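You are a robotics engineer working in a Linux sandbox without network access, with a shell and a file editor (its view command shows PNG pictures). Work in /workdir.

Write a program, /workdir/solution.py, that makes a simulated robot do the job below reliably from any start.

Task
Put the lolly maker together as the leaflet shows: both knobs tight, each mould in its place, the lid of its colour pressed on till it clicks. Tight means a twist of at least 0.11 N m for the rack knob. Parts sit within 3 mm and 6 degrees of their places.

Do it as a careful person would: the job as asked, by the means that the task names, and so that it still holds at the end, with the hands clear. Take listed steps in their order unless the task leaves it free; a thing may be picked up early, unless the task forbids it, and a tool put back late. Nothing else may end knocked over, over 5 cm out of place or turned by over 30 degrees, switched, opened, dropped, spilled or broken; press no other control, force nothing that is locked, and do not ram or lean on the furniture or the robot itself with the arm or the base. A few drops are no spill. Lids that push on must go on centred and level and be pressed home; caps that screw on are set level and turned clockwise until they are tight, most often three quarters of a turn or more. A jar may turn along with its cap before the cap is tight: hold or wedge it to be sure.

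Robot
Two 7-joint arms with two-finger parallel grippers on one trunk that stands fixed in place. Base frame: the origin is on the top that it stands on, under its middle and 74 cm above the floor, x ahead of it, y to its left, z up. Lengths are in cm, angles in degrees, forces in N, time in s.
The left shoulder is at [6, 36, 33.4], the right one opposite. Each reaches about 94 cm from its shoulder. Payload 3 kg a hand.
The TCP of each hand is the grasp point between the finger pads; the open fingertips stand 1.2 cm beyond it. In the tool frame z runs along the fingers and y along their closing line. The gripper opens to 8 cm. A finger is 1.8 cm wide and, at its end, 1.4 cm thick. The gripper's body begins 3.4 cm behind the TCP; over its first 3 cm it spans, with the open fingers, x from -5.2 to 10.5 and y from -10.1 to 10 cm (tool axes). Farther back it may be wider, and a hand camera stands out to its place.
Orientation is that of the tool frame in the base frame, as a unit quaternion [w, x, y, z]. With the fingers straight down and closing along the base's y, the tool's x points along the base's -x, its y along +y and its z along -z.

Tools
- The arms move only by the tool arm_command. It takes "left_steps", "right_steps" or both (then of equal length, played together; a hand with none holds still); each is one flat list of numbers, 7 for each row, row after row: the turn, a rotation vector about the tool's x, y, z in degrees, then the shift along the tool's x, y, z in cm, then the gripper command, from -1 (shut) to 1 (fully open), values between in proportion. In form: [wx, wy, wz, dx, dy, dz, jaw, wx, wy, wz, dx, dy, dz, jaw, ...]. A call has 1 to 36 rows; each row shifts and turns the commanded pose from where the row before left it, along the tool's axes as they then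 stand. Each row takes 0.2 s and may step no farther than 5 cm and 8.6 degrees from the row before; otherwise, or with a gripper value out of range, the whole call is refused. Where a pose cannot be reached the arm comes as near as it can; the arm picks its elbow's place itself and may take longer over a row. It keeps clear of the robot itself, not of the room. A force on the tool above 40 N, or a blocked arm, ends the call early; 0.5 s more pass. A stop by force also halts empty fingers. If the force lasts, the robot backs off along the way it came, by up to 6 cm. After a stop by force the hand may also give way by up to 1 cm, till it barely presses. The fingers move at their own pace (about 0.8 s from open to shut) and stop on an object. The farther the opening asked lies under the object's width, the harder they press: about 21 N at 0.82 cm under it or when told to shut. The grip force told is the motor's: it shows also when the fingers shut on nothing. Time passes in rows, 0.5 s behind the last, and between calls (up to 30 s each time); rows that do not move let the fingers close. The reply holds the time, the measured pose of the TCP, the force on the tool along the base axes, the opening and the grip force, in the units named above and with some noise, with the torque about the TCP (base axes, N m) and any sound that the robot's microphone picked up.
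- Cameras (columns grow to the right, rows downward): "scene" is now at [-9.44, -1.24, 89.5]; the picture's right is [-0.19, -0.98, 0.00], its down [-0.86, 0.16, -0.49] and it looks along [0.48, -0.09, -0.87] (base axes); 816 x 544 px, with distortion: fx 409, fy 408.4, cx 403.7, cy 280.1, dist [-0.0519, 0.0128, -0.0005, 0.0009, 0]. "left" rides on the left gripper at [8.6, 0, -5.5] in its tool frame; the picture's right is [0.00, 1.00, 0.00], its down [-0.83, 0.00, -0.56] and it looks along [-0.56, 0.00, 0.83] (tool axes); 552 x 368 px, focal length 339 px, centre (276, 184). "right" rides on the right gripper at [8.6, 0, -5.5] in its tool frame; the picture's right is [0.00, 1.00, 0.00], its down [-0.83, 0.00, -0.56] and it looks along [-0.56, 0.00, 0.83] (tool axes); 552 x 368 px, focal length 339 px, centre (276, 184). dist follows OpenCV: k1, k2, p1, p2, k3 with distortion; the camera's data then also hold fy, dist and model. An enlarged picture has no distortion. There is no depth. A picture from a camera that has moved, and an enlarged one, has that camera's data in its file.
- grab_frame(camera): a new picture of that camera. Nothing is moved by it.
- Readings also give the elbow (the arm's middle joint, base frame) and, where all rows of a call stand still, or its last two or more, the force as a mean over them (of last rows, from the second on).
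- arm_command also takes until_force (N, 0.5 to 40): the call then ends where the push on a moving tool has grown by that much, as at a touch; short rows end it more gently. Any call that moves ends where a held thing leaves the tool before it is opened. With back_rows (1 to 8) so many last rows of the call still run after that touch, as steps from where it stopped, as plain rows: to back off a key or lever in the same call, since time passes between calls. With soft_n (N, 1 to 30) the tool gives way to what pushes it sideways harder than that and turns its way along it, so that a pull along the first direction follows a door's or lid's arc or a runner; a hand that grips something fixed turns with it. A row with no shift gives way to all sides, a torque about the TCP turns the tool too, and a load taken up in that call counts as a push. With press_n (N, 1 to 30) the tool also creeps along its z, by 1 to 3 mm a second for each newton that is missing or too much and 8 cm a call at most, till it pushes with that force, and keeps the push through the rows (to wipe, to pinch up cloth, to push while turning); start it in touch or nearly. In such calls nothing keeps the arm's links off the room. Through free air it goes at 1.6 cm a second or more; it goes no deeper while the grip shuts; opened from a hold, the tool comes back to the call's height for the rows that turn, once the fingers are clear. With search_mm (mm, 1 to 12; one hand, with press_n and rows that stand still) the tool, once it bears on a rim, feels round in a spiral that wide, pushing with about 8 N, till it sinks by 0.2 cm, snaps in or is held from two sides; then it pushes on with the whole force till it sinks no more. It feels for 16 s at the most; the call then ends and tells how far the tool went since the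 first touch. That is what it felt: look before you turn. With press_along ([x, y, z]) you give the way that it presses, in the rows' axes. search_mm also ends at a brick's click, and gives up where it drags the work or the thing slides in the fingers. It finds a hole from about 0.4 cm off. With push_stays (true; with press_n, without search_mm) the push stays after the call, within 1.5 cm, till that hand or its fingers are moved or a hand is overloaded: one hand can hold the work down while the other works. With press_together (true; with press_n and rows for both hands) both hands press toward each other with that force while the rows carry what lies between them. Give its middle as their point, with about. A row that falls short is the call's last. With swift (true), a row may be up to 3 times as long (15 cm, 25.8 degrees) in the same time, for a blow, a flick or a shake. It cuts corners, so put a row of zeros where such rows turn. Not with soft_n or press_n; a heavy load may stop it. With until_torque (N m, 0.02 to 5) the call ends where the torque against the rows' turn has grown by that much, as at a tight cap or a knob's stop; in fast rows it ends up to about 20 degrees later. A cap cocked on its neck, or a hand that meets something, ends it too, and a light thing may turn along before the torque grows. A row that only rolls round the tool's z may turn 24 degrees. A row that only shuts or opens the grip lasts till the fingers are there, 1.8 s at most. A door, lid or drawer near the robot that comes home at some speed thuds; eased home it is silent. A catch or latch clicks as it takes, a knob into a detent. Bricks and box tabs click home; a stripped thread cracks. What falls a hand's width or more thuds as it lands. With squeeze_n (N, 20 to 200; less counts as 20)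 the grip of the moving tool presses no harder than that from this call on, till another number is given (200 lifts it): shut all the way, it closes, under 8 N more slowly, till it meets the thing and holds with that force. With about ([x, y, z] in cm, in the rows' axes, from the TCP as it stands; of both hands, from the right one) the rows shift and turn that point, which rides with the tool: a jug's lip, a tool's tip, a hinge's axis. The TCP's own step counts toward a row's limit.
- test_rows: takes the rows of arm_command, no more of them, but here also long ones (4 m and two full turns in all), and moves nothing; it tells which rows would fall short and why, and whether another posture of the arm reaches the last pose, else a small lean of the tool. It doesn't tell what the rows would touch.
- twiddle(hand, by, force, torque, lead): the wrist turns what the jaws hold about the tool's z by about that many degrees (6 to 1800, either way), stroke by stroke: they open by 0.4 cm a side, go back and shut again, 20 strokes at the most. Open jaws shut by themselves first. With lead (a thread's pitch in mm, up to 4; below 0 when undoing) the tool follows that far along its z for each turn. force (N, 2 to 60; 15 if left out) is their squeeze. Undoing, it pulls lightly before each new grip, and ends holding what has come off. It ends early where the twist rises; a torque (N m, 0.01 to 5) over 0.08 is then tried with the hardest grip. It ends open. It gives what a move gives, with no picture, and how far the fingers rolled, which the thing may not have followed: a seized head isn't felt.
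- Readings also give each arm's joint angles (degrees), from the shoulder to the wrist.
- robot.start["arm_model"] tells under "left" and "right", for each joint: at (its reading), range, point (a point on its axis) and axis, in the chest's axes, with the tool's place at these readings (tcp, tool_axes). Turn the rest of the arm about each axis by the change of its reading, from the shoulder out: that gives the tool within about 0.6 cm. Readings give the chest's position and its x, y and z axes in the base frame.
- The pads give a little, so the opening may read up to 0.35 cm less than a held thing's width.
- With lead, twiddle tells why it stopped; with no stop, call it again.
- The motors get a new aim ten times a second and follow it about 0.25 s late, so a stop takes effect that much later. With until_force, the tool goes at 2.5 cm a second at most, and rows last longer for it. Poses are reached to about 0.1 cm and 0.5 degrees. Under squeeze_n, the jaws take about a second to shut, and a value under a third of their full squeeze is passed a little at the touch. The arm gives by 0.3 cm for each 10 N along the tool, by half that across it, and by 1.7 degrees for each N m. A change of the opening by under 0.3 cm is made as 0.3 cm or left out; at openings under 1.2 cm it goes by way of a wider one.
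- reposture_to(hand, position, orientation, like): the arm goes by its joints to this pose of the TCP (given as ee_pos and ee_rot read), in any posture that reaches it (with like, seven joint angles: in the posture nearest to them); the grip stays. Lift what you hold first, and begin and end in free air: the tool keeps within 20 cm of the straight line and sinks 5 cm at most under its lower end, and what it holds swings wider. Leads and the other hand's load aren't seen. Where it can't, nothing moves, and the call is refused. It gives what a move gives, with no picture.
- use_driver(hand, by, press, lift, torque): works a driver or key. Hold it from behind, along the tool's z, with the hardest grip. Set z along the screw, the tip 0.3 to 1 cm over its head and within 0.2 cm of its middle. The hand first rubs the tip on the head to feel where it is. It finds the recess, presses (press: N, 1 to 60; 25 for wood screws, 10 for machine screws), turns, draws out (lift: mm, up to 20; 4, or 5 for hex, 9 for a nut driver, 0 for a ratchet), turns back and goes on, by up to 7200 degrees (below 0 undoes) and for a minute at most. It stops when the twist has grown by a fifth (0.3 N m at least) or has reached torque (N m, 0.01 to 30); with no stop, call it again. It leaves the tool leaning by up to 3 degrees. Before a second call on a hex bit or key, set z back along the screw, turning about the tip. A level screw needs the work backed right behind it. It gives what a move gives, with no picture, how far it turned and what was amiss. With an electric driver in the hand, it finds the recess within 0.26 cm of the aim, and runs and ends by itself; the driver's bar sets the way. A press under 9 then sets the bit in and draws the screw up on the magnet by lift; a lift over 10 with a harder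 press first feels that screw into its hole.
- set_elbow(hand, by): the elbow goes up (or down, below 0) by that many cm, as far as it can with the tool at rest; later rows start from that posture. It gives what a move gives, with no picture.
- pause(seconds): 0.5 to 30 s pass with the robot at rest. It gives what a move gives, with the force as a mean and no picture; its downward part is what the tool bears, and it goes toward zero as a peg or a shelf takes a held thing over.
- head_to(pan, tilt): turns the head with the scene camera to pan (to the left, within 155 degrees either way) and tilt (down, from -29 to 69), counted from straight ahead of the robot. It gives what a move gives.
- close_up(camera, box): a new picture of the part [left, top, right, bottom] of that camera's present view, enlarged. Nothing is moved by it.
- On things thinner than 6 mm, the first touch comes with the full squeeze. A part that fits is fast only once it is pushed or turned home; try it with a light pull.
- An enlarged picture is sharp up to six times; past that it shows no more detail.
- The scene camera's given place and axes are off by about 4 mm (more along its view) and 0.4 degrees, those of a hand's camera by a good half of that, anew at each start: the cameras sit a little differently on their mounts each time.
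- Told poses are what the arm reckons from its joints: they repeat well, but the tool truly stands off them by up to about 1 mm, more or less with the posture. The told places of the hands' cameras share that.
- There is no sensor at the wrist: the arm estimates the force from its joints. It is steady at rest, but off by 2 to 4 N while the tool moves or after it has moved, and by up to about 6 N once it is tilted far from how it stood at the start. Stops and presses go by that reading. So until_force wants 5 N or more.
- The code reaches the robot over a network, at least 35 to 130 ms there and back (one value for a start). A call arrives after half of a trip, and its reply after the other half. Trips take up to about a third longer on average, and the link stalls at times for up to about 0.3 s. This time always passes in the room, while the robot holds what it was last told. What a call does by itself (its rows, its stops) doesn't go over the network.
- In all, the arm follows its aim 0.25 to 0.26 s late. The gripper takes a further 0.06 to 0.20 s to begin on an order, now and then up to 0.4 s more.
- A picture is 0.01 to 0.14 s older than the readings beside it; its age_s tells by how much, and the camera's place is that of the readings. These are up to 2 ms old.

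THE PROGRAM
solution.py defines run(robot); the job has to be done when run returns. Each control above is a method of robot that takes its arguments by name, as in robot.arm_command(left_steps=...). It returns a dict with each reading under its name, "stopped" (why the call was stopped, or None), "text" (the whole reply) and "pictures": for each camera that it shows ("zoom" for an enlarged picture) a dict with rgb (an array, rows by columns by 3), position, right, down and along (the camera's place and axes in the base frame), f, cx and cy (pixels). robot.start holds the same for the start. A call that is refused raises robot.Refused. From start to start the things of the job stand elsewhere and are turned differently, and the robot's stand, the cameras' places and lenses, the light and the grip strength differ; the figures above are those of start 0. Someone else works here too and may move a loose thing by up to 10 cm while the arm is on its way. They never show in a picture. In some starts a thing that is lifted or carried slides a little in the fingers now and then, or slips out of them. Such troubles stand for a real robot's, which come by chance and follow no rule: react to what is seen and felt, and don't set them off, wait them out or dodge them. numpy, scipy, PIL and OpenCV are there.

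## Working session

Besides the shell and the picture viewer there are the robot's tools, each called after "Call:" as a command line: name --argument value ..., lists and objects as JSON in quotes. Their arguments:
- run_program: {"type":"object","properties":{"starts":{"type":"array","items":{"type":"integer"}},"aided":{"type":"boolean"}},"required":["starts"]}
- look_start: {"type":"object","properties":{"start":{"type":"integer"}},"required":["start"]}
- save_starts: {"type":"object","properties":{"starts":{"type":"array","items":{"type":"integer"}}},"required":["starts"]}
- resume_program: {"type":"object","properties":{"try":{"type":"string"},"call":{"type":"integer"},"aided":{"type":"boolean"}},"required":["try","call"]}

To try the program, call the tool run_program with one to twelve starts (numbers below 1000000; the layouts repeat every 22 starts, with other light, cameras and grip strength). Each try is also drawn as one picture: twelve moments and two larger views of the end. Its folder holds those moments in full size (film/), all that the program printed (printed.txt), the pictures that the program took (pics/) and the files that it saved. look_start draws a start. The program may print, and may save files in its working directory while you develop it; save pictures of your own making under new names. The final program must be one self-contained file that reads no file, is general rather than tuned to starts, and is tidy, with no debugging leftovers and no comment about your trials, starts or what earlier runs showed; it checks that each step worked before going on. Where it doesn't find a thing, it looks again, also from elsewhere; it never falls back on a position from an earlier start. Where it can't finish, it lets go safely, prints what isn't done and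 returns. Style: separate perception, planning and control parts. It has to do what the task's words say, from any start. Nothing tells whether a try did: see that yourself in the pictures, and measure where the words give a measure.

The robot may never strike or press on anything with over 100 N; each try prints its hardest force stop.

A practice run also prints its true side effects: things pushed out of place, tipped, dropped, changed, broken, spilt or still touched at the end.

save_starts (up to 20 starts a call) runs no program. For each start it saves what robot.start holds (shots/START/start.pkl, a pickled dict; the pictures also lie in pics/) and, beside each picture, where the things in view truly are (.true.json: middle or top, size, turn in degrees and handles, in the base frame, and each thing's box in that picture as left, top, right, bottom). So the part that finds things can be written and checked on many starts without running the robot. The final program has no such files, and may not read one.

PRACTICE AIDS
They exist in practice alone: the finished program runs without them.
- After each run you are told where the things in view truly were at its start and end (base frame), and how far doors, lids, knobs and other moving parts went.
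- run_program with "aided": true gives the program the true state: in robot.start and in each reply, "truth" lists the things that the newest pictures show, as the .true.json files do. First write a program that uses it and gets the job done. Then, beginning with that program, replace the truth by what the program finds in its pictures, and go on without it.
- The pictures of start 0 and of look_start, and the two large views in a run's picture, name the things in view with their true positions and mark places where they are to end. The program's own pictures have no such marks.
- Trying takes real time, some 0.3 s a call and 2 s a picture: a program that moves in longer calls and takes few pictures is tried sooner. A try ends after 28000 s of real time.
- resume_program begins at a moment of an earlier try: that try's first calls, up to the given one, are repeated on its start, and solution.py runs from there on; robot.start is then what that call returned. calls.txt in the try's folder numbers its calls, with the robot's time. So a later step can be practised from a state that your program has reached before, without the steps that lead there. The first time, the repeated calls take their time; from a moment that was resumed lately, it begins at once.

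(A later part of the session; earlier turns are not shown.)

```bash
cd /workdir && wc -l src/* && cat src/00_base.py src/05_things.py
```

```text
   218 src/00_base.py
    65 src/05_things.py
   299 src/10_views.py
   354 src/12_search.py
    37 src/15_world.py
   256 src/20_kin.py
   302 src/25_grips.py
   103 src/30_control.py
    54 src/32_motion.py
    41 src/35_eyes.py
   289 src/40_scout.py
   312 src/45_handler.py
   192 src/50_job.py
  2522 total
"""Puts the lolly maker together: rack, two knobs, six moulds, six lids.

Lengths are in cm, angles in degrees and forces in N, in the robot's base frame.
The file has five parts: geometry, perception, planning, control and the job.
"""
import copy
import itertools
from dataclasses import dataclass, field, replace
from functools import cached_property

import cv2
import numpy as np
from scipy import ndimage
from scipy.linalg import block_diag
from scipy.spatial.transform import Rotation

# ======================================================================
# Geometry
# ======================================================================

X, Y, Z = np.eye(3)
HANDS = ("left", "right")


class Trouble(Exception):
    """A step did not work; the caller may look again and retry."""


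MISHAPS = (Trouble, ValueError, IndexError, cv2.error)    # the latter come of pictures that show too little


def vec(*values):
    return np.array(values, float)


def norm(v):
    return np.linalg.norm(v, axis=-1)


def unit(v):
    return v / np.maximum(norm(v), 1e-9)[..., None]


def turn(axis, degrees):
    return Rotation.from_rotvec(np.multiply(axis, degrees), degrees=True).as_matrix()


def rotvec(rot):
    return Rotation.from_matrix(rot).as_rotvec(degrees=True)


def angle_between(a, b):
    return np.degrees(np.arccos(np.clip(np.sum(unit(a) * unit(b), -1), -1, 1)))


def swing(a, b):
    """The shortest rotation that takes direction a to direction b."""
    return turn(unit(np.cross(a, b) + 1e-9 * X), angle_between(a, b))


def direction(heading, tilt=90.0):
    """The unit vector that leans from the vertical by tilt, toward heading."""
    return turn(Z, heading) @ turn(Y, tilt) @ Z


def heading_of(v):
    return np.degrees(np.arctan2(v[1], v[0]))


class Pose:
    """A rigid placement: position p and rotation matrix R."""

    def __init__(self, p=(0, 0, 0), R=np.eye(3)):
        self.p, self.R = np.array(p, float), np.array(R, float)

    def __matmul__(self, other):
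        return Pose(self.p + self.R @ other.p, self.R @ other.R)

    def __call__(self, points):
        return np.asarray(points) @ self.R.T + self.p

    def local(self, points):
        return (np.asarray(points) - self.p) @ self.R

    def inverse(self):
        return Pose(-self.R.T @ self.p, self.R.T)

    def shifted(self, by):
        return Pose(self.p + by, self.R)

    @property
    def axis(self):
        return self.R[:, 2]

    @property
    def yaw(self):
        return heading_of(self.R[:, 0])

    @property
    def tilt(self):
        return angle_between(self.axis, Z)


def flat_pose(x, y, z, yaw):
    return Pose((x, y, z), turn(Z, yaw))


def axis_pose(p, axis):
    """The pose with its z along the axis and its y level."""
    return Pose(p, turn(Z, heading_of(axis)) @ turn(Y, angle_between(axis, Z)))


def pointing_down(yaw, pitch=0.0):
    """Tool rotation with the fingers down and the hand's camera looking toward yaw."""
    return turn(Z, yaw) @ np.diag([-1.0, 1.0, -1.0]) @ turn(Y, pitch)


class Solid:
    @cached_property
    def bounds(self):
        corners = self.corners()
        return corners.min(0), corners.max(0)


class Box(Solid):
    def __init__(self, pose, half):
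        self.pose, self.half = pose, np.array(half, float)
        self.reach = norm(self.half)

    def moved(self, by):
        return Box(by @ self.pose, self.half)

    def distance(self, points):
        over = np.abs(self.pose.local(points)) - self.half
        return norm(np.maximum(over, 0)) + np.minimum(over.max(-1), 0)

    def corners(self):
        return self.pose(np.array(list(itertools.product((-1, 1), repeat=3))) * self.half)

    def surface(self, spacing):
        ticks = [np.linspace(-h, h, int(np.ceil(2 * h / spacing)) + 1) for h in self.half]
        grid = np.stack(np.meshgrid(*ticks), -1).reshape(-1, 3)
        return self.pose(grid[(np.abs(grid) > self.half - 1e-6).any(1)])


class Cone(Solid):
    """A truncated cone along its pose's z, from (z0, r0) to (z1, r1)."""

    def __init__(self, pose, z0, r0, z1, r1):
        self.pose, self.ends = pose, (z0, r0, z1, r1)
        self.reach = np.hypot(max(abs(z0), abs(z1)), max(r0, r1))

    def moved(self, by):
        return Cone(by @ self.pose, *self.ends)

    def distance(self, points):
        z0, r0, z1, r1 = self.ends
        q = self.pose.local(points)
        side = norm(q[..., :2]) - np.interp(q[..., 2], (z0, z1), (r0, r1))
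        end = np.maximum(z0 - q[..., 2], q[..., 2] - z1)
        return np.hypot(np.maximum(side, 0), np.maximum(end, 0)) + np.minimum(np.maximum(side, end), 0)

    def corners(self, count=24):
        z0, r0, z1, r1 = self.ends
        return self.pose(np.vstack([circle(r0, z0, count), circle(r1, z1, count)]))

    def surface(self, spacing):
        z0, r0, z1, r1 = self.ends
        rings = np.linspace((r0, z0), (r1, z1), int((z1 - z0) / spacing) + 2)
        return self.pose(np.vstack([circle(r, z, int(7 * r / spacing) + 4) for r, z in rings]))


def circle(radius, z, count, centre=(0, 0)):
    a = np.arange(count) * 2 * np.pi / count
    return np.stack([centre[0] + radius * np.cos(a), centre[1] + radius * np.sin(a), np.full(count, z)], 1)


def box_between(low, high):
    low, high = vec(*low), vec(*high)
    return Box(Pose((low + high) / 2), np.abs(high - low) / 2)


def distance_to(solids, points, limit=12.0):
    """Signed distance from each point to the nearest of the solids, up to the limit."""
    flat = np.reshape(points, (-1, 3))
    best, low, high = np.full(len(flat), float(limit)), flat.min(0), flat.max(0)
    x, y, z = flat.T.copy()
    for solid in solids:
        start, end = solid.bounds[0] - limit, solid.bounds[1] + limit
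        if (start < high).all() and (end > low).all():
            near = np.flatnonzero((z < end[2]) & (x > start[0]) & (x < end[0]) & (y > start[1]) & (y < end[1]))
            best[near] = np.minimum(best[near], solid.distance(flat[near]))
    return best.reshape(np.shape(points)[:-1])


# The gripper, in its tool frame.
CAMERA_AT = vec(8.6, 0, -5.5)
CAMERA_PITCH = 34.16
FINGERTIP = 1.2
EMPTY = 0.12    # an opening under this holds nothing
HAND_BODY = [
    box_between((-2.0, -10.1, -3.4), (2.0, 10.1, -12.0)),
    box_between((-5.2, -1.5, -4.5), (-2.0, 1.5, -8.1)),
    Box(Pose((8.9, 0, -6.75), turn(Y, -CAMERA_PITCH)), (1.2, 1.5, 1.2)),
    Box(Pose((5.1, 0, -8.4), turn(Y, -22)), (3.0, 0.5, 0.5)),
]


def finger_boxes(gap):
    return [box_between((-x, side * (gap / 2 + inner), z0), (x, side * (gap / 2 + outer), z1))
            for side in (-1, 1)
            for x, inner, outer, z0, z1 in ((0.9, 0.0, 1.45, FINGERTIP, -0.6),
                                            (1.0, 0.8, 1.95, -0.75, -1.5),
                                            (1.05, 1.1, 2.55, -1.7, -3.4))]


def hand_boxes(tool, gap, body=True):
    return [box.moved(tool) for box in finger_boxes(gap) + HAND_BODY * body]


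# The things of the job, each in its own frame.
HOME = Pose()
COLOURS = ("red", "yellow", "green")
PLATE_TOP, POST_TOP, STUD_TOP, RACK_THICK = 0.8, 4.0, 6.0, 0.8
RACK_TOP = POST_TOP + RACK_THICK
STUDS = [(-10.8, 0.0), (10.8, 0.0)]
SEATS = [(x, y) for y in (2.9, -2.9) for x in (-5.6, 0.0, 5.6)]
BORE = 1.66
MOULD_HEIGHT, KNOB_HEIGHT, KNOB_CHAMFER, HANDLE_TOP, STICK_END = 6.6, 1.5, 0.3, 3.4, -4.8
TRAY_TOP, TRAY_HALF, TRAY_RIM, HOLDER_TOP = 0.8, vec(13.5, 13.0), 0.8, 5.6
CLUTTER_TOP = HOLDER_TOP + HANDLE_TOP + 0.8
LEAFLET_SIZE, LEAFLET_LEAN = (42.0, 29.7), 30.0
LEAFLET_FACE = Pose((0, 0, 0.5), turn(X, 90 - LEAFLET_LEAN))


def upright_at(x, y):
    return Pose((x, y, 0))


SOLIDS = {
    "mould": [Cone(HOME, 0, 1.3, MOULD_HEIGHT, 1.75)],
    "lid": [Cone(HOME, 0.4, 0.73, HANDLE_TOP, 0.73), Cone(HOME, 0, 2.1, 0.4, 2.1), Cone(HOME, -0.6, 1.42, 0, 1.52),
            box_between((-0.5, -0.2, STICK_END), (0.5, 0.2, -0.6))],
    "knob": [Cone(HOME, KNOB_CHAMFER, 1.31, KNOB_HEIGHT, 1.31), Cone(HOME, 0, 0.75, KNOB_CHAMFER, 1.31)],
    "rack": [box_between((-8.4, -5.4, 0), (8.4, 5.4, RACK_THICK)), box_between((-10.8, -1.2, 0), (10.8, 1.2, RACK_THICK)),
             *(Cone(upright_at(*at), 0, 1.34, RACK_THICK, 1.34) for at in STUDS)],
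    "stand": [box_between((-12.5, -5.8, 0), (12.5, 5.8, PLATE_TOP)),
              *(Cone(upright_at(*at), PLATE_TOP, 1.1, POST_TOP, 0.9) for at in STUDS),
              *(Cone(upright_at(*at), POST_TOP, 0.3, STUD_TOP, 0.3) for at in STUDS)],
    "tray": [box_between((*-TRAY_HALF, 0), (*TRAY_HALF, TRAY_TOP))],
    "holders": [box_between((-10.0, y - 1.6, TRAY_TOP), (10.0, y + 1.6, HOLDER_TOP)) for y in (0.0, 7.5)],
    "leaflet": [box_between((-21.0, 0, -0.4), (21.0, 29.7, 0)).moved(LEAFLET_FACE),
                box_between((-21.0, 0, 0), (21.0, 18.8, 0.5)), box_between((-15.0, 8.0, 0), (15.0, 17.0, 14.0))],
}
SKIN = {kind: np.vstack([solid.surface(0.6) for solid in SOLIDS[kind]]) for kind in ("mould", "lid", "knob", "rack")}
MIDDLE = {"mould": MOULD_HEIGHT / 2, "lid": -0.7, "knob": KNOB_HEIGHT / 2}


@dataclass(eq=False)
class Thing:
    kind: str
    colour: str
    pose: Pose
    views: tuple = ()    # the views in which it was found
    fast: bool = False    # screwed tight, or clicked on

    @property
    def solids(self):
        return [solid.moved(self.pose) for solid in SOLIDS[self.kind]]

    @property
    def centre(self):
        return self.pose((0, 0, MIDDLE.get(self.kind, 0)))

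    def at(self, pose):
        return replace(self, pose=pose)

    def __str__(self):
        return f"{self.colour} {self.kind}" if self.colour in COLOURS else self.kind


def solids_of(things):
    return [solid for thing in things for solid in thing.solids]
```

```bash
cd /workdir && cat src/45_handler.py
```

```text
# ======================================================================
# The job: handling the things
# ======================================================================

# For each kind: how far over its seat it first meets anything, and how far over its seat it may end.
ENTRY = {"rack": STUD_TOP - POST_TOP, "knob": STUD_TOP - RACK_TOP, "mould": RACK_TOP - PLATE_TOP, "lid": 0.7}
SLACK = {"rack": 0.35, "knob": 1.1, "mould": 0.25, "lid": 0.45}
NUDGES = [(0, 0, 0), *circle(0.17, 0, 6)[[0, 3, 1, 4, 2, 5]]]
TIGHT = 0.22    # N m
TRIAL_LIFT = 3.4    # lifted by this much, a lid's stick is still in its mould and the mould still in the rack


class Handler:
    """Picks things up, passes them on, puts them in their places, screws and presses."""

    def __init__(self, scout, planner):
        self.scout, self.planner = scout, planner
        self.eyes, self.motion, self.arms, self.world = scout.eyes, scout.motion, scout.arms, scout.world
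        self.exits = {}    # for each hand that is down among the things, the shift that takes it out again
        self.grips = {}

    def hover(self, reach):
        """Travels to where the straight way to a pose begins, and comes to rest there."""
        self.motion.go(reach.hand, reach.q)
        if reach.hand in self.world.held:
            self.arms.rest(reach.hand)
        else:
            self.arms.set_gap(reach.hand, reach.gap)

    def advance(self, hand, goal, way, force=7.0):
        """Goes straight in to the goal, or until it is stopped twice at one place; returns how far it stopped short."""
        arms, step, short = self.arms, 0.5, np.inf
        self.exits.setdefault(hand, (way, arms.pose(hand).p @ way))
        while True:
            stopped = arms.move(hand, goal, step, until_force=force)
            self.motion.check_grip(hand)
            if not stopped:
                arms.settle(hand, goal, 0.08, 0.5)
            step, before, short = 0.25, short, norm(goal.p - arms.pose(hand).p)
            log("  advance", hand, "short", goal.p - arms.pose(hand).p, "force", arms.force(hand))  #DEV
            if not stopped or short < 0.35 or short > before - 0.3:
                return short

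    def enter(self, hand, goal, way):
        """Brings an empty hand to the goal."""
        self.exits[hand] = way, self.arms.pose(hand).p @ way
        self.arms.move(hand, goal.shifted(way * min(5.0, (self.arms.pose(hand).p - goal.p) @ way)), 1.5)
        if self.advance(hand, goal, way) > 0.4:
            raise Trouble(f"the {hand} hand is stopped on its way in")

    def withdraw(self, hand):
        if hand in self.exits:
            way, level = self.exits.pop(hand)
            pose = self.arms.pose(hand)
            rise = max(level - pose.p @ way, 0.1)
            rows = self.arms.rows_to(hand, pose.shifted(min(rise, 2.0) * way), 0.5)
            rows += self.arms.rows_to(hand, pose.shifted(rise * way), 1.3, pose.shifted(min(rise, 2.0) * way))
            self.arms.play(hand, rows)
            self.motion.check_grip(hand)

    def let_go(self, hand, gap):
        self.world.held.pop(hand, None)
        self.arms.set_gap(hand, gap)
        self.withdraw(hand)

    def close_on(self, hand, width, name):
        self.arms.set_gap(hand, 0)
        log("  closed", hand, "gap", self.arms.gap(hand), "for", width, "force", self.arms.force(hand))  #DEV
        if not max(width - 0.55, EMPTY) < self.arms.gap(hand) < width + 0.7:
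            self.let_go(hand, width + 1.5)
            raise Trouble(f"the {hand} hand has missed the {name}")

    def take(self, thing, reach):
        """Closes on a thing where the reach has it, and notes it as held."""
        hand, grip = reach.hand, reach.grip
        self.enter(hand, reach.tool, reach.way)
        self.close_on(hand, grip.width, thing)
        self.grips[hand] = grip
        self.world.held[hand] = replace(thing, pose=grip.holds, views=())

    def pick(self, thing, reach, seat, shunned):
        """Lifts a loose thing and returns the hand that holds it."""
        for tries_left in (2, 1, 0):
            log("pick", thing, thing.centre, "tilt", thing.pose.tilt, reach.hand, reach.grip.use, reach.grip.lean, reach.grip.width, reach.gap, "cost", reach.cost, reach.q)  #DEV
            self.motion.park(other_hand(reach.hand))
            self.hover(reach)
            site, before = thing.pose.local(reach.tool.p), thing
            thing = self.scout.confirm(before, reach.hand, len(shunned) < 2)
            site = thing.pose(site if thing.kind == "rack" else site * Z) - before.pose(site if thing.kind == "rack" else site * Z)
            turned = norm(rotvec(before.pose.R.T @ thing.pose.R)) if thing.kind == "rack" else angle_between(thing.pose.axis, before.pose.axis)
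            if not tries_left or (norm(site) < 0.35 and turned < (1.5 if thing.kind == "rack" else 4)):
                break
            reach = self.planner.pick(thing, seat, shunned)
            if not reach:
                raise Trouble(f"there is no grip on the {thing}")
        self.take(thing, replace(reach, tool=reach.tool.shifted(site)))
        self.world.loose.remove(thing)
        self.withdraw(reach.hand)
        _TAG[0] = "held"  #DEV
        self.scout.check_held(reach.hand, [self.eyes.look(reach.hand)])
        return reach.hand

    def pass_over(self, giver):
        """Passes a thing to the other hand; False if there is no way to."""
        world, arms, taker = self.world, self.arms, other_hand(giver)
        q = self.planner.meeting(giver)
        if q is None:
            return False
        self.motion.park(taker)
        self.motion.go(giver, q)
        arms.rest(giver)
        _TAG[0] = "pass"  #DEV
        self.scout.check_held(giver, [self.eyes.look(giver)])
        for tries_left in (1, 0):
            reach = self.planner.take_over(giver, arms.joints(giver))
            if not reach:
                return False
            log("pass", arms.pose(giver).p, arms.joints(giver), reach.tool.p, reach.q, reach.cost)  #DEV
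            self.hover(reach)
            self.motion.check_grip(giver)
            before = world.in_hand(giver, arms.pose(giver))
            self.scout.check_held(giver, [self.eyes.look(giver), self.eyes.look(taker, before.centre, 18)])
            thing = world.in_hand(giver, arms.pose(giver))
            if not tries_left or angle_between(thing.pose.axis, before.pose.axis) < 6:
                break
        rot = swing(reach.tool.axis, -thing.pose.axis) @ reach.tool.R
        self.take(thing, replace(reach, tool=Pose(thing.pose(reach.grip.tool.p), rot), way=thing.pose.axis))
        tool = arms.pose(giver)
        self.exits[giver] = -tool.axis, 7 - tool.p @ tool.axis
        self.let_go(giver, arms.gap(giver) + 2.4)
        self.withdraw(taker)
        return True

    def set_down(self, hand):
        """Puts a held thing on a free part of the table and returns the place."""
        arms = self.arms
        reach = self.planner.set_down(hand, self.world.held[hand], self.grips[hand].width)
        if not reach:
            raise Trouble(f"there is no room to put the {self.world.held[hand]} down")
        log("set down", hand, reach.tool.p)  #DEV
        self.motion.park(other_hand(hand))
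        self.hover(reach)
        self.advance(hand, reach.tool, Z, force=5.0)
        place = self.world.in_hand(hand, arms.pose(hand)).centre
        self.let_go(hand, reach.gap)
        return place

    def aim(self, hand, seat):
        """Looks, and returns the tool pose that puts the held thing in its seat, turned as it is now."""
        world = self.world
        _TAG[0] = "aim"  #DEV
        view = self.eyes.look(hand)
        self.motion.check_grip(hand)
        self.scout.check_held(hand, [view])
        self.scout.check_stand(view)
        thing, target = world.in_hand(hand, self.arms.pose(hand)), world.stand.pose @ seat
        if thing.kind == "rack":
            target = target @ flat_pose(0, 0, 0, 180 * (thing.pose.R[:, 0] @ target.R[:, 0] < 0))
        else:
            target = Pose(target.p, swing(thing.pose.axis, Z) @ thing.pose.R)
        return tool_for(world.held[hand], target)

    def sight_stand(self, thing, reach, seat):
        """Looks at the stand from where the hand will bring a thing that is going to block its view."""
        placing = self.planner.place(reach.hand, thing.at(reach.grip.holds), seat, reach.grip.width, thing)
        if placing:
            self.motion.park(other_hand(reach.hand))
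            self.hover(placing)
            _TAG[0] = "sight"  #DEV
            self.scout.check_stand(self.eyes.look(reach.hand))

    def place(self, hand, seat):
        """Puts the held thing in its seat and lets go; False if it cannot go there with this grip."""
        world, arms = self.world, self.arms
        for _ in range(3):
            reach = self.planner.place(hand, world.held[hand], seat, self.grips[hand].width)
            if not reach:
                return False
            log("place", hand, reach.tool.p, "tilt", 180 - reach.tool.tilt, reach.gap, "cost", reach.cost, reach.q)  #DEV
            self.motion.park(other_hand(hand))
            self.hover(reach)
            goal = self.aim(hand, seat)
            if norm(goal.p - reach.tool.p) < 0.8 and norm(rotvec(goal.R.T @ reach.tool.R)) < 6:
                break
        self.put_in(hand, seat, goal, reach.gap)
        return True

    def put_in(self, hand, seat, goal, gap):
        """Lowers the held thing into its seat, presses it on if it is a lid, lets go and checks it."""
        thing, clicks = replace(self.world.held[hand], pose=seat), self.arms.clicks
        self.lower(hand, seat, goal)
        if thing.kind == "lid" and not thing.fast:
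            self.press(hand, clicks)
        self.let_go(hand, gap)
        thing.fast |= thing.kind in ("rack", "mould") or (thing.kind == "lid" and self.arms.clicks > clicks)
        if self.scout.check_seated(thing, hand) > SLACK[thing.kind] + 0.45:
            raise Trouble(f"the {thing} sits too high")
        self.world.mounted.append(thing)

    def lower(self, hand, seat, goal):
        """Lowers the held thing into its seat, with a fresh look just over it and small shifts if it sticks.

        A thing that may have caught is never lifted out again, for the stand would come with it.
        """
        arms, kind = self.arms, self.world.held[hand].kind
        over = (ENTRY[kind] + 0.7) * Z
        self.exits.setdefault(hand, (Z, arms.pose(hand).p[2]))
        arms.move(hand, Pose((*goal.p[:2], arms.pose(hand).p[2]), goal.R), 1.0)
        if self.advance(hand, goal.shifted(over), Z) > 0.5:
            raise Trouble(f"the {kind} meets something over its place")
        goal, start = self.aim(hand, seat), over
        for nudge in NUDGES:
            arms.settle(hand, goal.shifted(start + nudge))
            height = self.sink(hand, goal.shifted(nudge), SLACK[kind])
            if height < SLACK[kind]:
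                return
            start = (height + 0.35) * Z
        if kind != "knob" and height > ENTRY[kind] - 0.3:
            raise Trouble(f"the {kind} does not go into its place")

    def sink(self, hand, goal, slack):
        """Goes down to the goal, or until the held thing bears on something twice at one height; returns that height."""
        arms, heights = self.arms, [np.inf]
        while len(heights) < 5:
            pose = arms.pose(hand)
            near = Pose((*goal.p[:2], min(goal.p[2] + slack + 0.3, pose.p[2] - 0.05)), goal.R)
            rows = arms.rows_to(hand, near, 0.35) + arms.rows_to(hand, goal.shifted(-0.1 * Z), 0.12, near)
            arms.play(hand, rows, until_force=5.5)
            self.motion.check_grip(hand)
            heights.append(arms.pose(hand).p[2] - goal.p[2])
            log("  sunk", arms.pose(hand).p - goal.p, "force", arms.force(hand))  #DEV
            if heights[-1] < slack or heights[-1] > heights[-2] - 0.15:
                break
        return heights[-1]

    def press(self, hand, clicks):
        """Presses down, ever harder until there has been a click."""
        arms = self.arms
        for force in (12, 20, 30):
            arms.play(hand, arms.still_rows(hand, 6), press_n=force, press_along=(-arms.pose(hand).R[2]).tolist())
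            log("  press", force, arms.pose(hand).p, arms.force(hand))  #DEV
            if arms.clicks > clicks:
                break

    def reseat(self, lid):
        """Lifts a lid that has not clicked a little way: either its mould comes along, or it is pressed on afresh."""
        world, arms = self.world, self.arms
        at, seat = lid.pose((0, 0, 2.2)), lid.pose
        reach = cheapest(self.planner.at_stand(hand, at, range(0, 360, 15), 3.4) for hand in HANDS)
        if not reach:
            raise Trouble(f"there is no way to the {lid}")
        hand = reach.hand
        self.motion.park(other_hand(hand))
        self.grasp_stand(reach, at, 1.45, lid)
        world.mounted.remove(lid)
        world.held[hand] = lid.at(arms.pose(hand).inverse() @ world.stand.pose @ seat)
        self.grips[hand] = Grip(PLACE, world.held[hand].pose.inverse(), 1.45, reach.gap, 0.0)
        arms.move(hand, arms.pose(hand).shifted(TRIAL_LIFT * Z), 0.5)
        goal = self.aim(hand, seat)
        world.held[hand].fast = self.scout.is_lifted(world.seated("mould", seat.shifted(-MOULD_HEIGHT * Z)), hand)
        self.put_in(hand, seat, goal, reach.gap)
        if not world.seated("lid", seat).fast:
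            raise Trouble(f"the {lid} does not click")

    def grasp_stand(self, reach, at, width, name):
        """Closes a hand on a part of the stand."""
        self.hover(reach)
        _TAG[0] = "grasp"  #DEV
        self.scout.check_stand(self.eyes.look(reach.hand))
        self.enter(reach.hand, Pose(self.world.stand.pose(at), reach.tool.R), Z)
        self.close_on(reach.hand, width, name)

    def screw(self, knob):
        """Screws a knob down until it is tight, while the other hand holds the stand by the far end."""
        world, arms = self.world, self.arms
        at = knob.pose((0, 0, FINGERTIP + 0.85))    # the turning fingers have to stay well over the rack
        far = vec(-knob.pose.p[0], 0, POST_TOP + 0.1)
        hold = self.planner.to_hold(far, at)
        if not hold:
            raise Trouble("the stand cannot be held")
        holder, hand = hold.hand, other_hand(hold.hand)
        self.motion.park(hand)
        self.grasp_stand(hold, far, 2.6, "stand")
        reach = self.planner.to_knob(hand, at, arms.joints(holder))
        if not reach:
            self.motion.barred[holder].append(hold.q)
            raise Trouble("there is no way to the knob")
        log("screw", hand, reach.q, hold.q)  #DEV
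        self.grasp_stand(reach, at, 2.62, "knob")
        tight = self.wind_down(hand, reach.gap)
        self.let_go(hand, reach.gap)
        knob.fast = self.scout.check_seated(knob, hand) < 0.33 and tight
        self.let_go(holder, hold.gap)
        if not knob.fast:
            raise Trouble("the knob is not down and tight")

    def wind_down(self, hand, gap):
        """Turns the gripped knob until it resists, and resists again from a fresh grip; False if it never does."""
        arms, resisted = self.arms, False
        grip = arms.pose(hand).shifted(-0.2 * Z)
        for _ in range(8):
            stopped = arms.call("twiddle", hand=hand, by=600, lead=1.0, torque=TIGHT)
            log("  twiddled", arms.pose(hand).p - grip.p, arms.gap(hand), arms.force(other_hand(hand)), arms.joints(hand))  #DEV
            resisted, before = "twist" in (stopped or ""), resisted
            if resisted and before:
                return True
            arms.set_gap(hand, gap)
            arms.move(hand, grip)    # this takes the wrist back, too, from near the end of its range
            arms.settle(hand, grip, 0.08, 0.6)
        return False
```

```bash
cd /workdir && cat src/50_job.py
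```

```text
# ======================================================================
# The job: the leaflet's steps
# ======================================================================

@dataclass(eq=False)
class Step:
    kind: str
    colour: str
    seat: Pose      # in the stand's frame
    name: str
    failures: int = 0
    shunned: list = field(default_factory=list)    # the tool poses of grips that came to nothing

    def takes(self, thing):
        return (thing.kind, thing.colour) == (self.kind, self.colour)


def leaflet_steps(plan):
    places = [f"{row} {column}" for row in ("back", "front") for column in ("left", "middle", "right")]
    steps = [Step("rack", "blue", Pose((0, 0, POST_TOP)), "the rack")]
    steps += [Step("knob", "blue", Pose((*stud, RACK_TOP)), f"the {side} knob") for stud, side in zip(STUDS, ("left", "right"))]
    for kind, z in (("mould", PLATE_TOP), ("lid", PLATE_TOP + MOULD_HEIGHT)):
        steps += [Step(kind, colour, Pose((*seat, z)), f"the {colour} {kind} at the {place}")
                  for colour, seat, place in zip(plan, SEATS, places)]
    return steps


class Job:
    PATIENCE = 8    # failures allowed in one step

    def __init__(self, robot):
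        self.arms, self.world = Arms(robot), World()
        self.motion = Motion(self.arms, self.world)
        self.scout, self.planner = Scout(Eyes(self.arms), self.motion), Planner(self.motion)
        self.handler = Handler(self.scout, self.planner)
        self.steps, self.doubtful = [], None

    def left_to_do(self):
        seated = [self.world.seated(step.kind, step.seat) for step in self.steps]
        return [step for step, thing in zip(self.steps, seated) if not (thing and thing.fast)]

    def run(self):
        self.scout.get_bearings()
        self.steps = leaflet_steps(self.scout.plan)
        self.survey()
        for _ in range(3):
            if not self.work_through():
                return
            _TAG[0] = "audit"  #DEV
            self.survey([self.world.stand.centre + 5 * Z])
            log("AUDIT", [step.name for step in self.left_to_do()])  #DEV

    def work_through(self):
        """Does the steps that are left, in their order; False if there are none, or if one keeps failing."""
        if not self.left_to_do():
            return False
        while self.left_to_do():
            step = self.left_to_do()[0]
            log("STEP", step.name)  #DEV
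            try:
                self.work_on(step)
            except MISHAPS as trouble:
                print(f"Trouble with {step.name}: {trouble}.")
                log("TROUBLE", trouble, "" if isinstance(trouble, Trouble) else __import__("traceback").format_exc())  #DEV
                step.failures += 1
                if step.failures > self.PATIENCE:
                    return False
                self.recover(step)
        return True

    def work_on(self, step):
        """Takes one step a stage further."""
        world, handler = self.world, self.handler
        seated, self.motion.leeway = world.seated(step.kind, step.seat), 0.0
        if world.held:
            self.deliver(step, next(iter(world.held)))
        elif seated:
            self.doubtful = world.on_stand(seated).centre
            (handler.screw if step.kind == "knob" else handler.reseat)(seated)
        else:
            self.fetch(step)

    def picks(self, step, things):
        """The ways to pick up a part for a step, or else something that is in the way: (thing, reach, seat)."""
        world, planner = self.world, self.planner

        def ways_to(candidates, seat):
            reaches = [(thing, planner.pick(thing, seat, step.shunned), seat) for thing in candidates]
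            return [choice for choice in reaches if choice[1]]

        strays = ways_to([thing for thing in world.loose if world.is_on_stand(thing) and thing not in things], None)
        direct = strays or ways_to(things, step.seat)
        cost = min((reach.cost for _, reach, _ in direct), default=np.inf)
        if strays or cost < 2 * DETOUR[MOVE] - 2:
            return direct
        return ways_to([other for thing in things for other in planner.in_the_way(thing, cost - 8)], None) or direct

    def fetch(self, step):
        """Makes the easiest of the picks for a step."""
        world = self.world
        things = [thing for thing in world.loose if step.takes(thing)]
        self.doubtful = things[0].centre if things else None
        for self.motion.leeway in (0.0, 1.2, 2.4, 3.6):
            choices = self.picks(step, things)
            if choices:
                break
        else:
            raise Trouble(f"there is no grip on any {step.kind} for it" if things else f"no {step.kind} for it is to be found")
        thing, reach, seat = min(choices, key=lambda choice: choice[1].cost - 30 * world.is_on_stand(choice[0]))
        if thing.kind == "rack" and seat:
            self.doubtful = world.stand.centre
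            self.handler.sight_stand(thing, reach, seat)
        self.doubtful = thing.centre
        try:
            hand = self.handler.pick(thing, reach, seat, step.shunned)
        except Trouble:
            step.shunned.append(reach.tool)
            raise
        self.doubtful = None
        if seat is None:
            self.put_aside(step, hand)

    def deliver(self, step, hand):
        """Brings a held thing to its place, by way of the other hand or of the table if its grip asks for that."""
        handler, held = self.handler, self.world.held[hand]
        use = handler.grips[hand].use if step.takes(held) else MOVE
        self.doubtful = self.world.stand.pose(step.seat.p)
        if not ((use == PLACE and handler.place(hand, step.seat)) or (use == PASS and handler.pass_over(hand))):
            self.put_aside(step, hand)

    def put_aside(self, step, hand):
        step.failures += 1
        self.survey([self.handler.set_down(hand)])
        if step.failures > self.PATIENCE:
            raise Trouble("the parts have been moved about too often")

    def clear_hands(self):
        """Takes the hands out from among the things; an empty one opens first."""
        for hand in HANDS:
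            try:
                self.motion.check_grip(hand)
                if hand in self.handler.exits and hand not in self.world.held:
                    self.arms.set_gap(hand, max(self.arms.gap(hand) + 1.2, 4 * (self.arms.jaw[hand] + 1)))
                self.handler.withdraw(hand)
            except Trouble as trouble:
                print(f"While clearing the hands: {trouble}.")

    def survey(self, doubtful=(), thorough=False):
        """Looks round, and notes any loose part that turns out to sit in its place."""
        world = self.world
        self.scout.survey(doubtful, thorough)
        for step, thing in itertools.product(self.steps, list(world.loose)):
            off = (world.stand.pose @ step.seat).local(thing.pose.p)
            if (step.takes(thing) and not world.seated(step.kind, step.seat) and thing.pose.tilt < 8
                    and norm(off[:2]) < 0.4 and abs(off[2]) < SLACK[step.kind] + 0.15):
                world.loose.remove(thing)
                world.mounted.append(Thing(step.kind, step.colour, step.seat, fast=step.kind in ("rack", "mould")))

    def recover(self, step):
        self.clear_hands()
        lost = not any(map(step.takes, [*self.world.loose, *self.world.held.values()])) and step.failures > 1
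        try:
            self.survey([] if self.doubtful is None else [self.doubtful], lost)
        except MISHAPS as trouble:
            print(f"While looking round: {trouble}.")
            log("TROUBLE looking", trouble, "" if isinstance(trouble, Trouble) else __import__("traceback").format_exc())  #DEV

    def finish(self):
        """Puts down whatever is still held and takes the hands well clear."""
        self.clear_hands()
        for hand in HANDS:
            try:
                if hand in self.world.held:
                    self.handler.set_down(hand)
                self.motion.park(hand)
            except Trouble as trouble:
                print(f"While finishing: {trouble}.")


def run(robot):
    job = Job(robot)
    _begin(robot, job)  #DEV
    try:
        job.run()
    except MISHAPS as trouble:
        print(f"Giving up: {trouble}.")
        log("GIVING UP", __import__("traceback").format_exc())  #DEV
    job.finish()
    left = [step.name for step in job.left_to_do()] if job.steps else ["the whole job"]
    print(f"Not done: {', '.join(left)}." if left else "The lolly maker is put together.")
```

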